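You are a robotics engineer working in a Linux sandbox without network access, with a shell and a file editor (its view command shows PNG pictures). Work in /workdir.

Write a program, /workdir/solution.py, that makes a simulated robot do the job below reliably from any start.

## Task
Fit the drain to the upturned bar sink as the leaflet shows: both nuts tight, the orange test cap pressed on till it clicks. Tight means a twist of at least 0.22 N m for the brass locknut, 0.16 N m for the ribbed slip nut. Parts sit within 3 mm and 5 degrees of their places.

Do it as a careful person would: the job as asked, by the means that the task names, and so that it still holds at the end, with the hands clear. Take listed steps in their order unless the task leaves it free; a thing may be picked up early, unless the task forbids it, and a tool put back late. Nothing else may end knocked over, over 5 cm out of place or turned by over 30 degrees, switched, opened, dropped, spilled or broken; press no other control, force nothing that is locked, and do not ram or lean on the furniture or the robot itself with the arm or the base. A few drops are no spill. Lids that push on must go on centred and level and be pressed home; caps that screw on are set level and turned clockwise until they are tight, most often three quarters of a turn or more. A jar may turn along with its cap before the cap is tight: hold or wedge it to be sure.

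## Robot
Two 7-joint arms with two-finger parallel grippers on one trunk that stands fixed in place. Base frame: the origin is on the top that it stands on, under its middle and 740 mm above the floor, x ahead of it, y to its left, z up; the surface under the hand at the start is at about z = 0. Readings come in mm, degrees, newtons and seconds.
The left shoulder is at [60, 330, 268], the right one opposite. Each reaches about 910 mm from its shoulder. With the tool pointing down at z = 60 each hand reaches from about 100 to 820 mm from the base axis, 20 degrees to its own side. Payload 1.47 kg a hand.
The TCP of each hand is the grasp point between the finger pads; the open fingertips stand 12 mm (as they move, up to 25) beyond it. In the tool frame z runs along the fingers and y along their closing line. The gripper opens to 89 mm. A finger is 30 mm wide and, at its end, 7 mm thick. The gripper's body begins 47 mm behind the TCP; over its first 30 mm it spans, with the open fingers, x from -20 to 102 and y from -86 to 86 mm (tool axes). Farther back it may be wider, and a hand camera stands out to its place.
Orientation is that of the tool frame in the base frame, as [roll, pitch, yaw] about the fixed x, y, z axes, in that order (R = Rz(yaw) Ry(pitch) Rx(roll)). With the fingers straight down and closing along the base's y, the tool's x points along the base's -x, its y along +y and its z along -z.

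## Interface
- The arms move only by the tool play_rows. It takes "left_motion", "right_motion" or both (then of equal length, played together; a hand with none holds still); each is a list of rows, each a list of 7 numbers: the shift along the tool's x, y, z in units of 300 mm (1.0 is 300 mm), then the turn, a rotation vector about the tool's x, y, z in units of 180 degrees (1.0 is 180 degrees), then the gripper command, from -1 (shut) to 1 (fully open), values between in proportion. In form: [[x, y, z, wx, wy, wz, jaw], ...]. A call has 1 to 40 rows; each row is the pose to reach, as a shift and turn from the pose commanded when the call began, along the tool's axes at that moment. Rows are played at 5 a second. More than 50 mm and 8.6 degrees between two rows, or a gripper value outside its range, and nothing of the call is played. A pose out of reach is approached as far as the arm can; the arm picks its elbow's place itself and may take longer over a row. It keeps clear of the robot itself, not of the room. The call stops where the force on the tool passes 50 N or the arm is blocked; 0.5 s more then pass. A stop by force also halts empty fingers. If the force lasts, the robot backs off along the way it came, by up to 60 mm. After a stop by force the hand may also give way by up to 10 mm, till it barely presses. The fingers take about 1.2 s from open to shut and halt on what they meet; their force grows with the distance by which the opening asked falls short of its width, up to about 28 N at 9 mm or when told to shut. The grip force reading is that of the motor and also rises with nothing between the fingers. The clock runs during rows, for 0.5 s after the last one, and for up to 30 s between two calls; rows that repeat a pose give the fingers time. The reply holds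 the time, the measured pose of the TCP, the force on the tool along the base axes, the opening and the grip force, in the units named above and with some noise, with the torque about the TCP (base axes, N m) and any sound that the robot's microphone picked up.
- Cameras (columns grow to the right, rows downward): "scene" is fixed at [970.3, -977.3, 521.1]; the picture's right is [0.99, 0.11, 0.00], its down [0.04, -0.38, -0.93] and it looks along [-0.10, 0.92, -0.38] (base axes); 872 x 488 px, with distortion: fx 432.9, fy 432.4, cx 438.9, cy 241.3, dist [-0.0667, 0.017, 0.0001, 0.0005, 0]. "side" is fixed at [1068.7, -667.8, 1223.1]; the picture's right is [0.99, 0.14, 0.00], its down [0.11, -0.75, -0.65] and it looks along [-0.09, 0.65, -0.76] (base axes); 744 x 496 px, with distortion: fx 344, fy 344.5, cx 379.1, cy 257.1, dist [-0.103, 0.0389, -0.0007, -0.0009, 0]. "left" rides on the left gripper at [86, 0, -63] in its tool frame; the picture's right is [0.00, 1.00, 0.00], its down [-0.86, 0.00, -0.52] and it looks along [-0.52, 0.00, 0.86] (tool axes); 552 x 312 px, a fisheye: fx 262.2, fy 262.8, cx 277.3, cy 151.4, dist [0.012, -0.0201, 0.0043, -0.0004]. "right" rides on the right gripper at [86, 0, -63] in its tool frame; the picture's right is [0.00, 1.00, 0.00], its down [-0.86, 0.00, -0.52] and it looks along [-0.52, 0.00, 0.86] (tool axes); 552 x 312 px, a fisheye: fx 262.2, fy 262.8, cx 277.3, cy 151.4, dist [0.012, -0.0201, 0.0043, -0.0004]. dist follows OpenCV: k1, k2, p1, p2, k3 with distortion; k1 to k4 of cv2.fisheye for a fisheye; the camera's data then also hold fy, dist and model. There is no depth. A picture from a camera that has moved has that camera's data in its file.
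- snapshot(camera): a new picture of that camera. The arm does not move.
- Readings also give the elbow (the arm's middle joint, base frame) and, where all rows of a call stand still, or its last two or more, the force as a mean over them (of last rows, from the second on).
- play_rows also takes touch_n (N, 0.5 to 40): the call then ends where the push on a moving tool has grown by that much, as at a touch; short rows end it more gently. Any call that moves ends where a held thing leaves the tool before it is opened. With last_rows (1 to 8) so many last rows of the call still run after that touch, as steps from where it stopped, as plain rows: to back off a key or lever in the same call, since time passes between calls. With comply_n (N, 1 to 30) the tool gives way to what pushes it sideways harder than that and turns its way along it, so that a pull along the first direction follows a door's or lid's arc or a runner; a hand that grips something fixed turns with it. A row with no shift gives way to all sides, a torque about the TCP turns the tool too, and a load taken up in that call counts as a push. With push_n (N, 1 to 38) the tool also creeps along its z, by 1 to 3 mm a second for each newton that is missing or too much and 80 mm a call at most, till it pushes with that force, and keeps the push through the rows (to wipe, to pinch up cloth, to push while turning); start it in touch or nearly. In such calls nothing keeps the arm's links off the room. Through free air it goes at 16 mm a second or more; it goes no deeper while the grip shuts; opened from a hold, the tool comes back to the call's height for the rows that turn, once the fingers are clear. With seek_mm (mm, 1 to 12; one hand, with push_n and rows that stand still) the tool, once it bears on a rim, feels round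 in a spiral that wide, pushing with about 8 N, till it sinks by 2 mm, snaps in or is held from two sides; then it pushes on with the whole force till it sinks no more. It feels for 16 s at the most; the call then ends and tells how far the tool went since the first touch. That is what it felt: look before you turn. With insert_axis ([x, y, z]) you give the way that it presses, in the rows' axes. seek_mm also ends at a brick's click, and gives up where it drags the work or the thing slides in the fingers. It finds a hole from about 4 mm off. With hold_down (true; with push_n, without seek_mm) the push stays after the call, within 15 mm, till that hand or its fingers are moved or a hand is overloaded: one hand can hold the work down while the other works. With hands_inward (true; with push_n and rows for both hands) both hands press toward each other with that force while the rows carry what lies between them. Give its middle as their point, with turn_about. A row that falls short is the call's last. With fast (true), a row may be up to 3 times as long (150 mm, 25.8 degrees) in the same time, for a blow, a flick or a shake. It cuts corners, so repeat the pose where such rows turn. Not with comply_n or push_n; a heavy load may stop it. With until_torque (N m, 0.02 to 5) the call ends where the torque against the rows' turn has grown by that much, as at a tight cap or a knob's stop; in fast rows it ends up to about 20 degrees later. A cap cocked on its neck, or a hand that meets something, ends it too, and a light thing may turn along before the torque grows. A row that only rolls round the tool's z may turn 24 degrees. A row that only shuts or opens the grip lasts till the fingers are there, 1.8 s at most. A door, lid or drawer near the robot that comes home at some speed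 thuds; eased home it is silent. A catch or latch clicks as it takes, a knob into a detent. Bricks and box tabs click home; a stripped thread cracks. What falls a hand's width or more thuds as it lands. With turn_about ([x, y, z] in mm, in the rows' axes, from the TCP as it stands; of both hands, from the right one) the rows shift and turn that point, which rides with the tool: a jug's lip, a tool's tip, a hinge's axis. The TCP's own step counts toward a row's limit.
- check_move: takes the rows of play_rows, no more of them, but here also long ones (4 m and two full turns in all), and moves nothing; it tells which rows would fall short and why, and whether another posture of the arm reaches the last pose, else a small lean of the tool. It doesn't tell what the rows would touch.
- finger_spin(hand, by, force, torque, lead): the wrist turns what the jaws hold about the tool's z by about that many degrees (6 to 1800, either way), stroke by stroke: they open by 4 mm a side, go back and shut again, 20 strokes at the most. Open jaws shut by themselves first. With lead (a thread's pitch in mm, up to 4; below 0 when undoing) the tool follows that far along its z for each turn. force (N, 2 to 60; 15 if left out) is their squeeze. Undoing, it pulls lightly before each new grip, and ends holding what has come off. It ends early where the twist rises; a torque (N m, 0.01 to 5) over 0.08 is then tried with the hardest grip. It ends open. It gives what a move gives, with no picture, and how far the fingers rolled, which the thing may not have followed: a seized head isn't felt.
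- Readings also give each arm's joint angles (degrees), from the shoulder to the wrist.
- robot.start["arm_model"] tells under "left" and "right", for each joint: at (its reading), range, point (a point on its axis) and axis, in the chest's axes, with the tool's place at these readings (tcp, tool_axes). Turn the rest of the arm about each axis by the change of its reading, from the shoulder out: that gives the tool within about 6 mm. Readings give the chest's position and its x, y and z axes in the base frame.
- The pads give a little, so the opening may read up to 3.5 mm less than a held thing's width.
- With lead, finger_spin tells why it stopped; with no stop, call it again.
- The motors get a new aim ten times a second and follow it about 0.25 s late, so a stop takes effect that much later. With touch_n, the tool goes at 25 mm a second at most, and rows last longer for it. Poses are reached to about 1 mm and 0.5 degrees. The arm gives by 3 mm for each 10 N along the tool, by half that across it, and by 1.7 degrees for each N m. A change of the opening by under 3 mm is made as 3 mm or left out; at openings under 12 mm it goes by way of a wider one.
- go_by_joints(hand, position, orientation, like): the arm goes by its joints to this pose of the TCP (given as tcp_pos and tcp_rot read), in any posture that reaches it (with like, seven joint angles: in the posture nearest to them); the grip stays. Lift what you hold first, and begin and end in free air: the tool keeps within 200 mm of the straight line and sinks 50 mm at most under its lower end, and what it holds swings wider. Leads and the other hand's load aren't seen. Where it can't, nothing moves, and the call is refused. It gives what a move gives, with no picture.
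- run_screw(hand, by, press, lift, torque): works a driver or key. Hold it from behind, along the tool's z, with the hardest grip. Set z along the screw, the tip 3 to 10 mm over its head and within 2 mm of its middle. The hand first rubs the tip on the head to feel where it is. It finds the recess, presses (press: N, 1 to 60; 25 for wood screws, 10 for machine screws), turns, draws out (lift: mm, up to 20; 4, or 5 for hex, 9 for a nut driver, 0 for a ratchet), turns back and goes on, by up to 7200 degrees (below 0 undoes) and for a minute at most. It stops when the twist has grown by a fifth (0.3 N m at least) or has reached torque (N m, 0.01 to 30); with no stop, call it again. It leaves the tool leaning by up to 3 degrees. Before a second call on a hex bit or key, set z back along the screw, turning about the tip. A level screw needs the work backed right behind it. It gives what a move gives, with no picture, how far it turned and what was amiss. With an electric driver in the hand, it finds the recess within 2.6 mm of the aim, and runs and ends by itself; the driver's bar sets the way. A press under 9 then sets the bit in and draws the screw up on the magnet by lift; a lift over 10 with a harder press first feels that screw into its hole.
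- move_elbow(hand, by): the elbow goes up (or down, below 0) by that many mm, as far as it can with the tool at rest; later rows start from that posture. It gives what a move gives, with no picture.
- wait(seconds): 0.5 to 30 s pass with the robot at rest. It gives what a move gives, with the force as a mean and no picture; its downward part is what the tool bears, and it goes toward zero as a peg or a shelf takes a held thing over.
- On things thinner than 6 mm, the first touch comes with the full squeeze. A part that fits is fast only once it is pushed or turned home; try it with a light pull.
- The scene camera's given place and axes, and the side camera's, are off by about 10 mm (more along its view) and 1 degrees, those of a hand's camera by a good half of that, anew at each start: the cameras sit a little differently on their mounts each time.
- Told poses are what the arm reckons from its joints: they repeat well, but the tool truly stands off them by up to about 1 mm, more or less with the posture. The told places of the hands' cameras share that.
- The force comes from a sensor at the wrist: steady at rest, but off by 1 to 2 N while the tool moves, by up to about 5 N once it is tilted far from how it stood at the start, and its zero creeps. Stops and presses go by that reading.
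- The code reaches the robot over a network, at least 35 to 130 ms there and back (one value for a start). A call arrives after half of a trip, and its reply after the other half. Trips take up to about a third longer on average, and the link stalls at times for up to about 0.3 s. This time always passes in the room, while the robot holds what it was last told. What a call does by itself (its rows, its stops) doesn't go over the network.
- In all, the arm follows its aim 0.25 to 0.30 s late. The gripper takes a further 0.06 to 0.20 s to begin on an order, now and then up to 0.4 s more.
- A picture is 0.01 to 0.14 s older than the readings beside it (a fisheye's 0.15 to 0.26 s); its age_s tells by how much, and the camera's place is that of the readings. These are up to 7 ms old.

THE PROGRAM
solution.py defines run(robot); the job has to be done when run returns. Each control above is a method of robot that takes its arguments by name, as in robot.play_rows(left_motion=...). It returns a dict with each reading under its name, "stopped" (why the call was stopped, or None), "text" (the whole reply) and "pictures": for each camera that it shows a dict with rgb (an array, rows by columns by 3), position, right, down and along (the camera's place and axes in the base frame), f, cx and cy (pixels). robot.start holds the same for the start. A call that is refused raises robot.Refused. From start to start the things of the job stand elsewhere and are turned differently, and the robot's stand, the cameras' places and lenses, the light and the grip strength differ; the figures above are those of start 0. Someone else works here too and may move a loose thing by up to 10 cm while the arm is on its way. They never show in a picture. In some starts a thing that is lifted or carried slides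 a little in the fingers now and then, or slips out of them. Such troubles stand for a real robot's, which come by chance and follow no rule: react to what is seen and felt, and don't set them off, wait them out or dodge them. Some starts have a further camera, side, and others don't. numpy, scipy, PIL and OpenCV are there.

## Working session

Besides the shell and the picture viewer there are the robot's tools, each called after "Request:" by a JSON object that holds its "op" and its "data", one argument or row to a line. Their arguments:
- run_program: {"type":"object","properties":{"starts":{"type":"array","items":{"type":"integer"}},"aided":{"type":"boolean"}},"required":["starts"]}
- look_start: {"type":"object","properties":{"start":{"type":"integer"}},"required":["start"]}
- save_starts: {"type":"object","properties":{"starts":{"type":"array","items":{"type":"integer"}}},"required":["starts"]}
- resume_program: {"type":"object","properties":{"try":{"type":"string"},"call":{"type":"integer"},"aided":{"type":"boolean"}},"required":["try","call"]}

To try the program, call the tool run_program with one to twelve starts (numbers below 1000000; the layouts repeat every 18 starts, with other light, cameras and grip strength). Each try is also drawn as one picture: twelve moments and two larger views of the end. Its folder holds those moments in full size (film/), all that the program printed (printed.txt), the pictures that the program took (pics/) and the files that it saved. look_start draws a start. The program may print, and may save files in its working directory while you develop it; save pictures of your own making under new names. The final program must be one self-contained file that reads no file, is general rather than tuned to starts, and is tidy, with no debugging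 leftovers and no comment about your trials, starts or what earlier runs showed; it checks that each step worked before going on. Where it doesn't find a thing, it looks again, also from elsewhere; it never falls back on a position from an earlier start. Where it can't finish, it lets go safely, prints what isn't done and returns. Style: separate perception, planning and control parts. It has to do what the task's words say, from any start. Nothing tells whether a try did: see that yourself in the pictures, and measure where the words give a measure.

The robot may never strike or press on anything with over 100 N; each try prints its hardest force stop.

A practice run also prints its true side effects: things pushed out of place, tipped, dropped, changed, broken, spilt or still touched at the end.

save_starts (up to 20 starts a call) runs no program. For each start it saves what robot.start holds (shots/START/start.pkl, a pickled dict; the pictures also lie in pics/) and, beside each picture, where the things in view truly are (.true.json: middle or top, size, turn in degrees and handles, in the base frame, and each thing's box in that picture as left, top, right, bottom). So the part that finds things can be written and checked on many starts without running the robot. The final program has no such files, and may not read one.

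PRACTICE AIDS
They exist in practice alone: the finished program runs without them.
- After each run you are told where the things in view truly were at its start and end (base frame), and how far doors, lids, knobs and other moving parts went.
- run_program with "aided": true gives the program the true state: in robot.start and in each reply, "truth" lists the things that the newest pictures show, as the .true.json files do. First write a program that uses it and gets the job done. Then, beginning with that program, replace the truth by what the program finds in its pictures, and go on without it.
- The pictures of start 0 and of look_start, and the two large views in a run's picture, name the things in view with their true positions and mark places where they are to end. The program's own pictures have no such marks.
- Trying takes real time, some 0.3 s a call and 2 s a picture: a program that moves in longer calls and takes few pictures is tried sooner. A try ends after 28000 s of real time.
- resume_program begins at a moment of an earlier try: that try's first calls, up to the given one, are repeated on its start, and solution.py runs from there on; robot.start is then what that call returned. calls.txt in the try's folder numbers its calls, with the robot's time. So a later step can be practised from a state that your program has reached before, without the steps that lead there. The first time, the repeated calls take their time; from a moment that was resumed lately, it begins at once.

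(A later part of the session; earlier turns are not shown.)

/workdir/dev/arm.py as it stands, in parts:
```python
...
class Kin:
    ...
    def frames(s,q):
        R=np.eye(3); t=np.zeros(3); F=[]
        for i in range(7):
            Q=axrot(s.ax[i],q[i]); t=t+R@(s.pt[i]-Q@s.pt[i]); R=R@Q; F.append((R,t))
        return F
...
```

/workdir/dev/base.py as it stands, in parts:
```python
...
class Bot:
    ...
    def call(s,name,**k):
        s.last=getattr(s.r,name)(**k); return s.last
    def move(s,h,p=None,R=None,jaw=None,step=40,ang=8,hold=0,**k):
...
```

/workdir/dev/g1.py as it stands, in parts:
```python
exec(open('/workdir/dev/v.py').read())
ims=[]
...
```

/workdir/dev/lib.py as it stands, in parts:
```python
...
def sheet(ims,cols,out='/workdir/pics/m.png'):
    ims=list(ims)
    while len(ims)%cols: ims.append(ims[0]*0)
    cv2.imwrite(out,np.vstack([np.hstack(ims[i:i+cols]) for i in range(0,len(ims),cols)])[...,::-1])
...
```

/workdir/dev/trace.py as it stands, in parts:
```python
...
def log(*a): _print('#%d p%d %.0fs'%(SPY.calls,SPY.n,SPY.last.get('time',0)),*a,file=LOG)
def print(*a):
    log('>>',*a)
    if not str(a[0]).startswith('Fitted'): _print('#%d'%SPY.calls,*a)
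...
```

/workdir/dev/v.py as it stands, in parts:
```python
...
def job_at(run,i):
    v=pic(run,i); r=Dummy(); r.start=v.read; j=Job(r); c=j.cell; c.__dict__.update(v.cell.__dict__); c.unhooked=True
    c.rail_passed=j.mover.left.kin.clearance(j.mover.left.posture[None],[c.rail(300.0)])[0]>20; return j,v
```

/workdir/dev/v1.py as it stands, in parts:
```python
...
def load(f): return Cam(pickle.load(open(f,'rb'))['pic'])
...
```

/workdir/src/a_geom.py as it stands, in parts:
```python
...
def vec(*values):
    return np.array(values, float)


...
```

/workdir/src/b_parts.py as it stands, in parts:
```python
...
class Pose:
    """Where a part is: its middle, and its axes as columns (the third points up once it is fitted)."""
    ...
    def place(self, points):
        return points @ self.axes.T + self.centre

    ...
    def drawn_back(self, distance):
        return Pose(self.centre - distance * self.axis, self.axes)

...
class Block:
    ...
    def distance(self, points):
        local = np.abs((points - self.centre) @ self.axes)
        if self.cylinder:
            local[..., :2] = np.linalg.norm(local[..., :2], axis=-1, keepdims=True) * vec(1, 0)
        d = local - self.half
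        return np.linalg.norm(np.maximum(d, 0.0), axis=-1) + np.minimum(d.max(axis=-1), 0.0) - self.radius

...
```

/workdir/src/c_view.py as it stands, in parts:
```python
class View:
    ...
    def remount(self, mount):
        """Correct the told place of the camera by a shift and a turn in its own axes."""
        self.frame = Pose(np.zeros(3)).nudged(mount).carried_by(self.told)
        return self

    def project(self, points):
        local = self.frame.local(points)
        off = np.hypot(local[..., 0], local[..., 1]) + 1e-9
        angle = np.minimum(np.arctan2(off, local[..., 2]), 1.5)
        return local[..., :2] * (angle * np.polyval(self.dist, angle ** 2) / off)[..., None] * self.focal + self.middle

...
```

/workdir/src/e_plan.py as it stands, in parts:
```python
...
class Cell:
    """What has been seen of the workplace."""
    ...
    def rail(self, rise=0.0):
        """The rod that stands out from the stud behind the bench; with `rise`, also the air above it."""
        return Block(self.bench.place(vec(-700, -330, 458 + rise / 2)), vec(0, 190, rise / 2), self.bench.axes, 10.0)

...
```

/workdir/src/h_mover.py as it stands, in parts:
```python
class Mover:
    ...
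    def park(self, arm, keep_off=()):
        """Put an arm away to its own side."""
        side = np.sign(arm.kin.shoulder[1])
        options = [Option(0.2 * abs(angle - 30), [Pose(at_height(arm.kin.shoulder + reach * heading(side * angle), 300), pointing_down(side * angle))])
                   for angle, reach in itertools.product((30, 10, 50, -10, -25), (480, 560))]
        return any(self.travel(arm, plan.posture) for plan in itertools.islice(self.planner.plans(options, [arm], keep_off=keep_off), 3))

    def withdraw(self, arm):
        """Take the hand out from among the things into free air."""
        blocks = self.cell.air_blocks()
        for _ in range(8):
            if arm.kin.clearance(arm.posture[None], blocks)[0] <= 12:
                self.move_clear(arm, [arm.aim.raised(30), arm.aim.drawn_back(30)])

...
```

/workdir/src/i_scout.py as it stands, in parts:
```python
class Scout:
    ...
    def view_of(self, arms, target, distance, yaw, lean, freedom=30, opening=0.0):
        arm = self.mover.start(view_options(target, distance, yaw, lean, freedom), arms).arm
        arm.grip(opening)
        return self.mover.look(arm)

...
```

View /workdir/runs/039_start95/film.png

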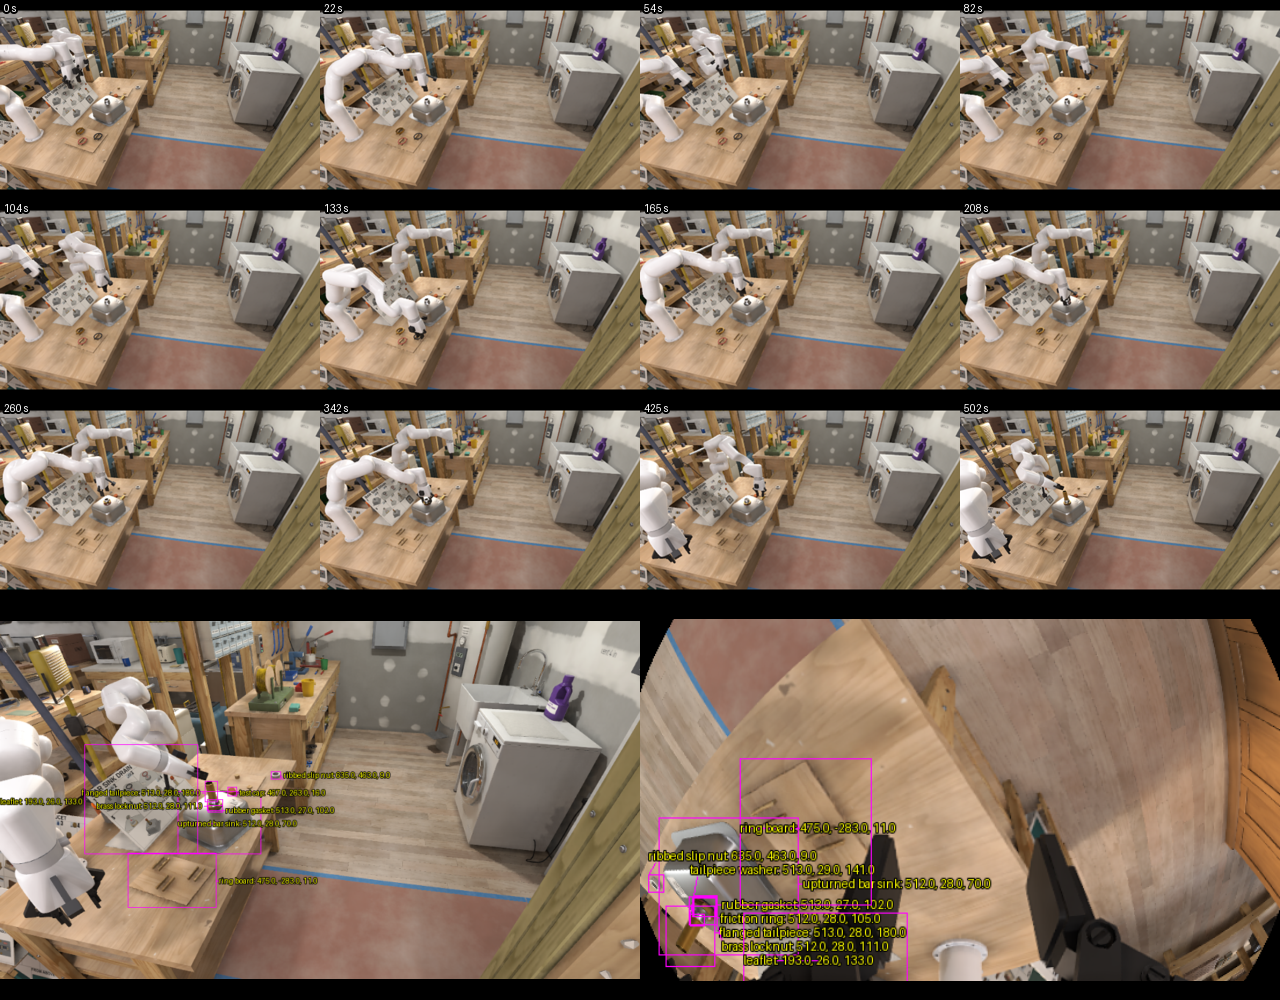

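```bash
cd /workdir; cat > dev/b4.py <<'E'
exec(open('/workdir/dev/v.py').read())
def rep(run,i,q):
    j,v=job_at(run,i); a=j.mover.left; K=a.kin; c=j.cell; q=np.array(q,float); rot,sh=(x[0] for x in K.frames(q[None]))
    r=c.rail(); pts=r.centre+np.outer(np.arange(-190,100,38),r.axes[:,1])
    for link in (1,2):
        print(run,link,[(((p-sh[link])@rot[link]-K.shoulder)*vec(1,-1,1)).round().astype(int).tolist() for p in pts])
    for link,a_,b_ in ((2,(0,0,200),(52,-75,293)),(1,(0,85,85),(0,0,200)),(2,(52,0,293),(52,-75,293)),(2,(0,0,200),(52,0,293))):
        A,B=(rot[link]@(K.shoulder+vec(1,-1,1)*x)+sh[link] for x in (a_,b_)); print('   ',a_,b_,A.round(),B.round(),'axis gap %.0f'%r.distance(np.linspace(A,B,30)).min())
rep('037_start95',39,[-99,-32.6,146.5,86,-29,85,-64])
rep('037_start92',43,[-104,6,139,141,-66,34,-77])
rep('037_start103',49,[-128.6,-5.9,111.1,140.6,10,49.6,2.5])
E
python dev/b4.py; grep -l "leant\|blocked" runs/*/log.txt runs/*/printed.txt 2>/dev/null | tr '\n' ' '; python - <<'E'
import cv2,numpy as np
a=cv2.imread('/workdir/shots/5/pics/000_scene.png'); b=cv2.imread('/workdir/start0/pics/000_side.png')
print(a.shape,b.shape)
cv2.imwrite('/workdir/pics/m.png',np.hstack([cv2.resize(a[30:250,60:330],None,fx=3,fy=3,interpolation=cv2.INTER_CUBIC),cv2.resize(b[20:240,60:330],None,fx=3,fy=3,interpolation=cv2.INTER_CUBIC)]))
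E
```

```text
037_start95 1 [[-53, -89, 260], [-21, -84, 240], [10, -78, 219], [42, -72, 199], [73, -66, 179], [105, -60, 159], [137, -54, 138], [168, -48, 118]]
037_start95 2 [[-5, 104, 260], [-28, 81, 239], [-51, 59, 219], [-74, 37, 199], [-97, 14, 179], [-121, -8, 159], [-144, -30, 138], [-167, -53, 118]]
    (0, 0, 200) (52, -75, 293) [ 77. 224. 436.] [175. 187. 514.] axis gap 69
    (0, 85, 85) (0, 0, 200) [151. 298. 339.] [ 77. 224. 436.] axis gap 69
    (52, 0, 293) (52, -75, 293) [118. 143. 491.] [175. 187. 514.] axis gap 113
    (0, 0, 200) (52, 0, 293) [ 77. 224. 436.] [118. 143. 491.] axis gap 69
037_start92 1 [[-147, -95, 175], [-110, -86, 179], [-74, -77, 183], [-37, -68, 187], [0, -58, 191], [36, -49, 195], [73, -40, 199], [109, -31, 202]]
037_start92 2 [[49, 168, 175], [27, 137, 179], [5, 106, 183], [-16, 75, 187], [-38, 44, 191], [-59, 13, 195], [-81, -18, 199], [-102, -49, 202]]
    (0, 0, 200) (52, -75, 293) [ 55. 350. 467.] [138. 391. 558.] axis gap 47
    (0, 85, 85) (0, 0, 200) [140. 359. 353.] [ 55. 350. 467.] axis gap 47
    (52, 0, 293) (52, -75, 293) [ 95. 330. 564.] [138. 391. 558.] axis gap 133
    (0, 0, 200) (52, 0, 293) [ 55. 350. 467.] [ 95. 330. 564.] axis gap 47
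037_start103 1 [[-94, -167, 201], [-64, -143, 198], [-35, -119, 195], [-5, -95, 192], [24, -71, 189], [54, -47, 186], [83, -24, 182], [113, 0, 179]]
037_start103 2 [[-122, 147, 201], [-110, 111, 198], [-98, 75, 195], [-87, 39, 192], [-75, 3, 189], [-63, -33, 186], [-52, -69, 182], [-40, -105, 179]]
    (0, 0, 200) (52, -75, 293) [ 73. 314. 467.] [106. 393. 565.] axis gap 62
    (0, 85, 85) (0, 0, 200) [132. 376. 353.] [ 73. 314. 467.] axis gap 62
    (52, 0, 293) (52, -75, 293) [128. 322. 558.] [106. 393. 565.] axis gap 139
    (0, 0, 200) (52, 0, 293) [ 73. 314. 467.] [128. 322. 558.] axis gap 62
runs/037_start103/log.txt runs/037_start95/log.txt runs/038_start92/log.txt runs/039_start95/log.txt runs/004_start0/printed.txt runs/005_start0/printed.txt runs/006_start0/printed.txt runs/012_start0/printed.txt runs/023_start1/printed.txt runs/037_start103/printed.txt runs/037_start95/printed.txt runs/038_start92/printed.txt runs/039_start95/printed.txt (488, 872, 3) (496, 744, 3)
```

View /workdir/pics/m.png

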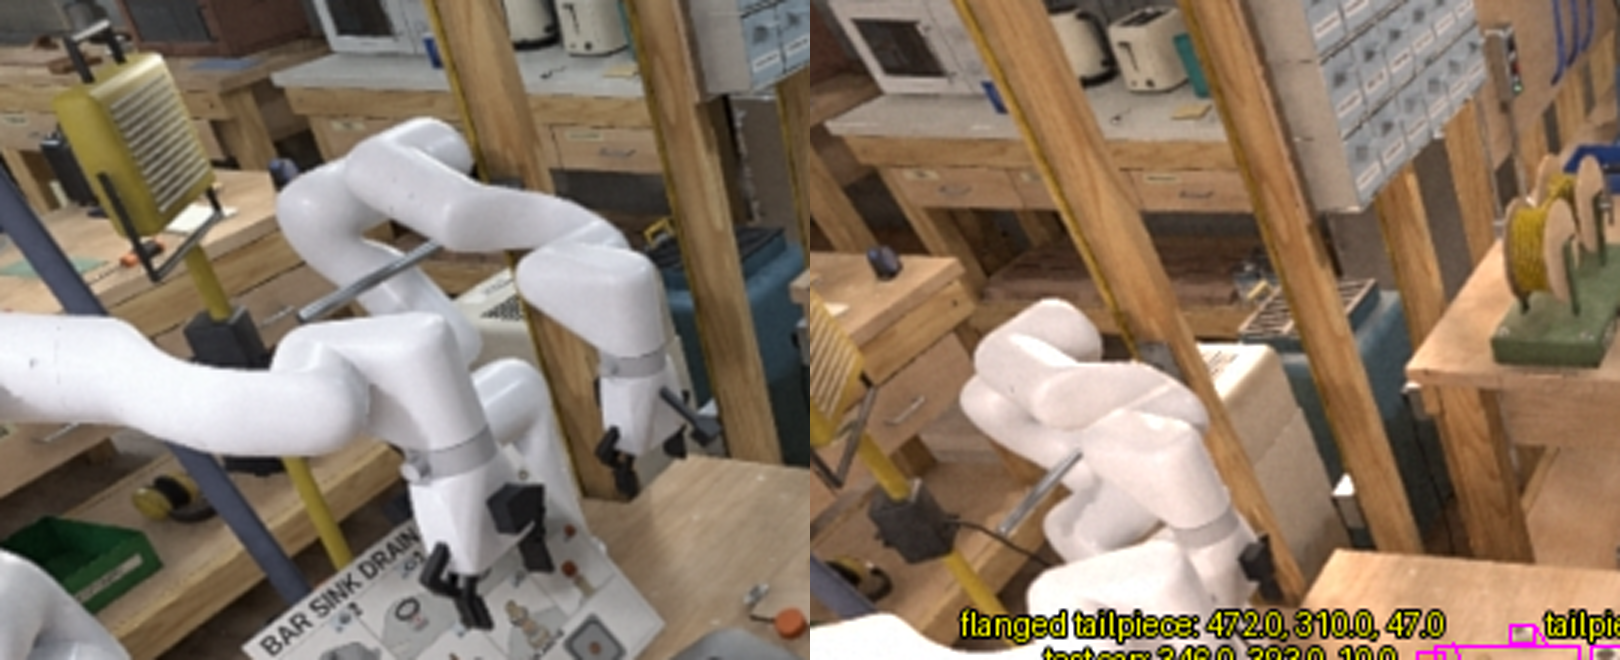

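```bash
cd /workdir; cat > dev/t1.py <<'E'
def go(job,a):
    c=job.cell; m=job.mover; a.asked_opening=47.0; job.fitter.grasp=None
    a.move(a.aim.drawn_back(20))
    r=a.call('move_elbow',hand='left',by=-25); log('elbow',a.posture,r['left_elbow'])
    m.withdraw(a); m.park(a)
    for target,d,yaw,lean in (((0,200,458),380,0,-45),((0,200,458),330,-50,-40),((0,250,458),300,-20,-10),((0,330,458),400,-30,-50)):
        try: job.scout.view_of([m.right],c.bench.place(vec(*target)-vec(700,655,0)),d,yaw,lean,30)
        except Setback as e: log('no',e)
E
python dev/res.py 037_start95 39 dev/t1.py
```

```text
call 319
```

Request:
{"op": "resume_program", "data": {
  "try": "037_start95",
  "call": 327,
  "aided": true
}}

```text
start 95: the program crashed; ended at 509 s after 10 calls; force stops 0; side effects: none; picture: runs/040_start95/film.png
truly, at the start (base frame, mm): upturned bar sink middle [512.0, 29.0, 70.0], turned 161.0 degrees; rubber gasket middle [559.0, -259.0, 23.0], turned 82.0 degrees; friction ring middle [470.0, -317.0, 22.0], turned 82.0 degrees; tailpiece washer middle [386.0, 319.0, 11.0], turned 130.0 degrees; flanged tailpiece middle [549.0, 218.0, 17.0], turned -5.0 degrees; brass locknut middle [401.0, -237.0, 27.0], turned 82.0 degrees; ribbed slip nut middle [635.0, 463.0, 9.0], turned 164.0 degrees; test cap middle [467.0, 263.0, 16.0], turned -70.0 degrees; leaflet middle [192.0, 26.0, 133.0], turned 89.0 degrees; ring board middle [475.0, -283.0, 11.0], turned 82.0 degrees; pipe board middle [490.0, 360.0, 15.0], turned 90.0 degrees
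truly, at the end (base frame, mm): upturned bar sink middle [512.0, 28.0, 70.0], turned 161.0 degrees; rubber gasket middle [513.0, 27.0, 102.0], turned 7.0 degrees; friction ring middle [512.0, 28.0, 105.0], turned 0.0 degrees; tailpiece washer middle [513.0, 29.0, 141.0], turned 31.0 degrees; flanged tailpiece middle [513.0, 28.0, 180.0], turned 143.0 degrees; brass locknut middle [512.0, 28.0, 111.0], turned 158.0 degrees; ribbed slip nut middle [635.0, 463.0, 9.0], turned 164.0 degrees; test cap middle [467.0, 263.0, 16.0], turned -70.0 degrees; pipe board middle [490.0, 360.0, 15.0], turned 90.0 degrees
o(*restore(robot))
                    ~~^^^^^^^^^^^^^^^^^
  File "solution.py", line 2477, in go
    try: job.scout.view_of([m.right],c.bench.place(vec(*target)-vec(700,655,0)),d,yaw,lean,30)
         ~~~~~~~~~~~~~~~~~^^^^^^^^^^^^^^^^^^^^^^^^^^^^^^^^^^^^^^^^^^^^^^^^^^^^^^^^^^^^^^^^^^^^
  File "solution.py", line 1772, in view_of
    return self.mover.look(arm)
           ~~~~~~~~~~~~~~~^^^^^
  File "solution.py", line 1655, in look
    return arm.look(other.kin.blocks(other.posture, 0.0))
           ~~~~~~~~^^^^^^^^^^^^^^^^^^^^^^^^^^^^^^^^^^^^^^
  File "solution.py", line 1642, in look
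    view = View(self.robot.snapshot(camera=self.name)["pictures"][self.name], self.tool, self.opening, screens, self.wood)
  File "solution.py", line 355, in __init__
    self.wood = self.wood_tone() if wood is None else wood
                ~~~~~~~~~~~~~~^^
  File "solution.py", line 415, in wood_tone
    tone = np.median(tones[tones[:, 1] > np.percentile(tones[:, 1], 65)], axis=0)
                                         ~~~~~~~~~~~~~^^^^^^^^^^^^^^^^^
    return _quantile_unchecked(
        a, q, axis, out, overwrite_input, method, keepdims, weights)
    return _ureduce(a,
                    func=_quantile_ureduce_func,
    ...<5 lines>...
                    overwrite_input=overwrite_input,
                    method=method)
    r = func(a, **kwargs)
    result = _quantile(arr,
                       quantiles=q,
    ...<2 lines>...
                       out=out,
                       weights=wgt)
    slices_having_nans = np.isnan(arr[-1, ...])
                                  ~~~^^^^^^^^^
IndexError: index -1 is out of bounds for axis 0 with size 0
```

```bash
cd /workdir; r=$(ls runs | tail -1); echo $r; cut -c1-220 runs/$r/log.txt; cat > dev/b5.py <<'E'
exec(open('/workdir/dev/v.py').read())
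run=sys.argv[1]; ims=[]
for f in sorted(glob.glob(f'runs/{run}/p_*.pkl')):
    d=pickle.load(open(f,'rb')); v=load(f).remount(d['mount']); c=Cell(Pose(*d['state']['bench'])); r=c.rail()
    im=cv2.resize(v.image.astype(np.uint8),None,fx=1.5,fy=1.5,interpolation=cv2.INTER_CUBIC)
    for p in v.project(r.centre+np.outer(np.arange(-190,191,38),r.axes[:,1])): cv2.circle(im,tuple(int(x) for x in (p+0.5)*1.5),2,(0,255,0),-1)
    ims.append(im)
sheet(ims,2)
E
python dev/b5.py $r
```

```text
040_start95
#2 p0 496s    stopped move_elbow stopped (left hand): the arm was blocked (upper arm on something outside); the commanded pose is now the measured one
#2 p0 496s    text move_elbow ['left hand out of reach, approached as far as the arm can: row 1', 'the left upper arm leant on something, up to 39 N', 'stopped (left hand): the arm was blocked (upper arm on something out
#2 p0 496s elbow [-103.   -31.4  150.7   88.7  -31.6   83.2  -61.6] [128.1, 149.1, 493.9]
#4 p0 500s park True left 
#7 p0 505s start right c14/9 q[ 10   5  34  68  45 115  92] [228.6  66.9 565.2] t135.0 y-30 Traceback (most recent call last):
  File "/workdir/dev/b5.py", line 4, in <module>
    d=pickle.load(open(f,'rb')); v=load(f).remount(d['mount']); c=Cell(Pose(*d['state']['bench'])); r=c.rail()
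                                   ~~~~^^^
  File "<string>", line 10, in load
  File "/workdir/src/c_view.py", line 17, in __init__
    self.wood = self.wood_tone() if wood is None else wood
                ~~~~~~~~~~~~~~^^
  File "/workdir/src/c_view.py", line 77, in wood_tone
    tone = np.median(tones[tones[:, 1] > np.percentile(tones[:, 1], 65)], axis=0)
                                         ~~~~~~~~~~~~~^^^^^^^^^^^^^^^^^
    return _quantile_unchecked(
        a, q, axis, out, overwrite_input, method, keepdims, weights)
    return _ureduce(a,
                    func=_quantile_ureduce_func,
    ...<5 lines>...
                    overwrite_input=overwrite_input,
                    method=method)
    r = func(a, **kwargs)
    result = _quantile(arr,
                       quantiles=q,
    ...<2 lines>...
                       out=out,
                       weights=wgt)
    slices_having_nans = np.isnan(arr[-1, ...])
                                  ~~~^^^^^^^^^
IndexError: index -1 is out of bounds for axis 0 with size 0
```

View /workdir/pics/m.png

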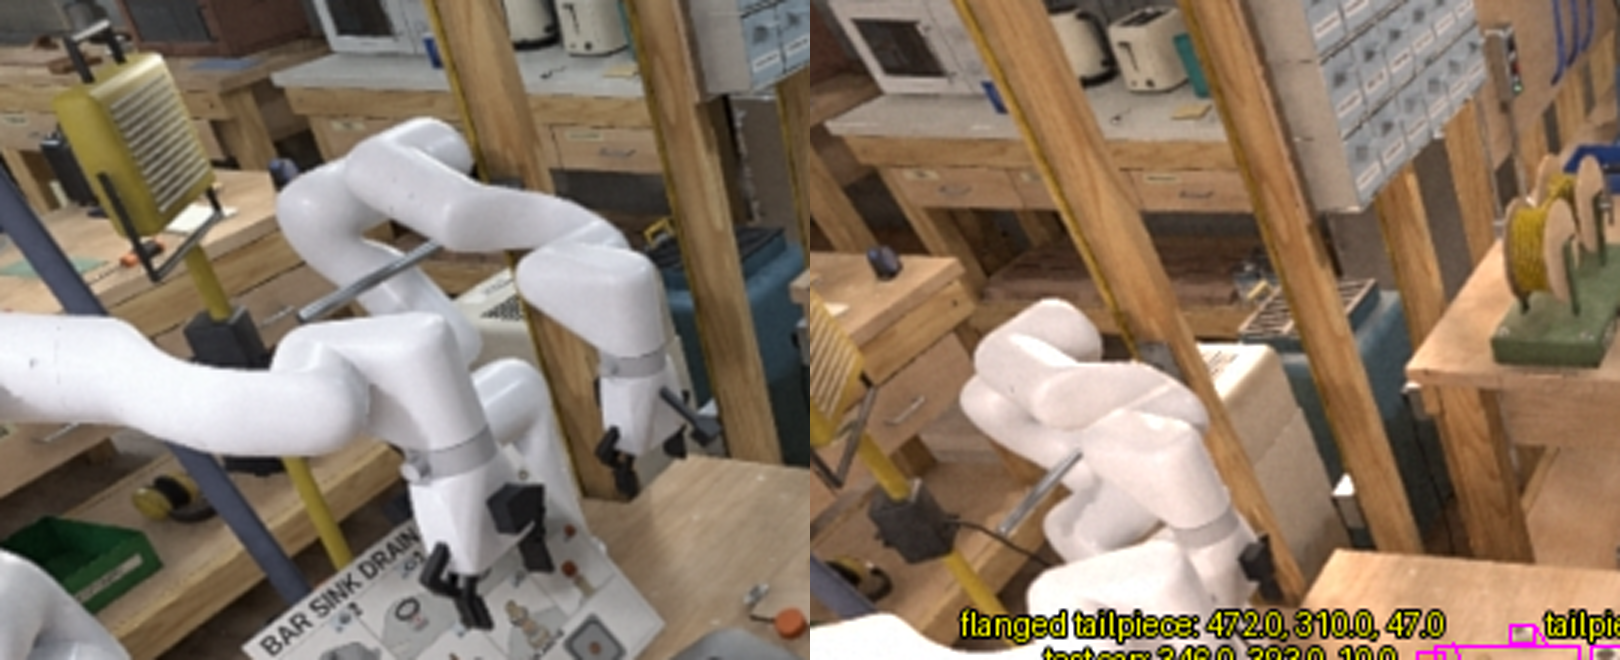

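```bash
cd /workdir; ls; ls src dev runs | head -150; wc -l src/*
```

```text
dev
log.txt
pics
runs
shots
solution.py
src
start0
dev:
aid.py
aid2.py
arm.py
b1.py
b2.py
b3.py
b4.py
b5.py
ba.py
bak
base.py
cam.py
drops.py
ed.py
f1.py
f2.py
f3.py
f4.py
f5.py
f6.py
f7.py
fake.py
g1.py
g2.py
g3.py
g4.py
g5.py
g6.py
g7.py
g8.py
h1.py
h2.py
h3.py
h4.py
h5.py
h6.py
h7.py
lib.py
mk.sh
mont.py
mount_l0.npy
mount_r0.npy
mounts.pkl
mp.py
mq.py
ov_arm.py
res.py
slides.py
sum.py
t1.py
t2.py
t3.py
t4.py
trace.py
v.py
v1.py
v2.py
x1.py
x2.py
x3.py
x4.py
x5.py
x5lib.py
x6.py
x7.py
x8.py
x9.py

runs:
002_start0
003_start0
004_start0
005_start0
006_start0
007_start0
008_start0
009_start0
010_start0
011_start0
012_start0
013_start0
014_start0
015_start0
016_start0
017_start0
018_start0
019_start0
020_start0
021_start1
021_start10
021_start11
021_start12
021_start13
021_start15
021_start16
021_start17
021_start2
021_start4
021_start5
021_start7
022_start1
023_start1
024_start0
025_start0
026_start19
026_start20
026_start25
026_start28
027_start37
027_start38
027_start39
027_start40
027_start41
027_start43
027_start44
027_start46
028_start43
029_start41
030_start40
031_start43
032_start40
033_start55
033_start57
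033_start58
033_start59
033_start61
033_start62
033_start63
033_start64
034_start72
034_start74
034_start78
034_start83
035_start84
035_start85
035_start86
035_start87
037_start101
037_start102
037_start103
037_start104
037_start105
037_start106
037_start107
037_start90
037_start92
037_start95
037_start96
037_start97
    61 src/a_geom.py
   277 src/b_parts.py
   191 src/c_view.py
    97 src/c_workplace.py
   123 src/c_x_find.py
   106 src/c_y_close.py
   242 src/d_kin.py
   206 src/e_plan.py
   232 src/f_grasp.py
   108 src/g_arm.py
   111 src/h_mover.py
   151 src/i_scout.py
   376 src/j_fitter.py
   104 src/k_job.py
  2385 total
```

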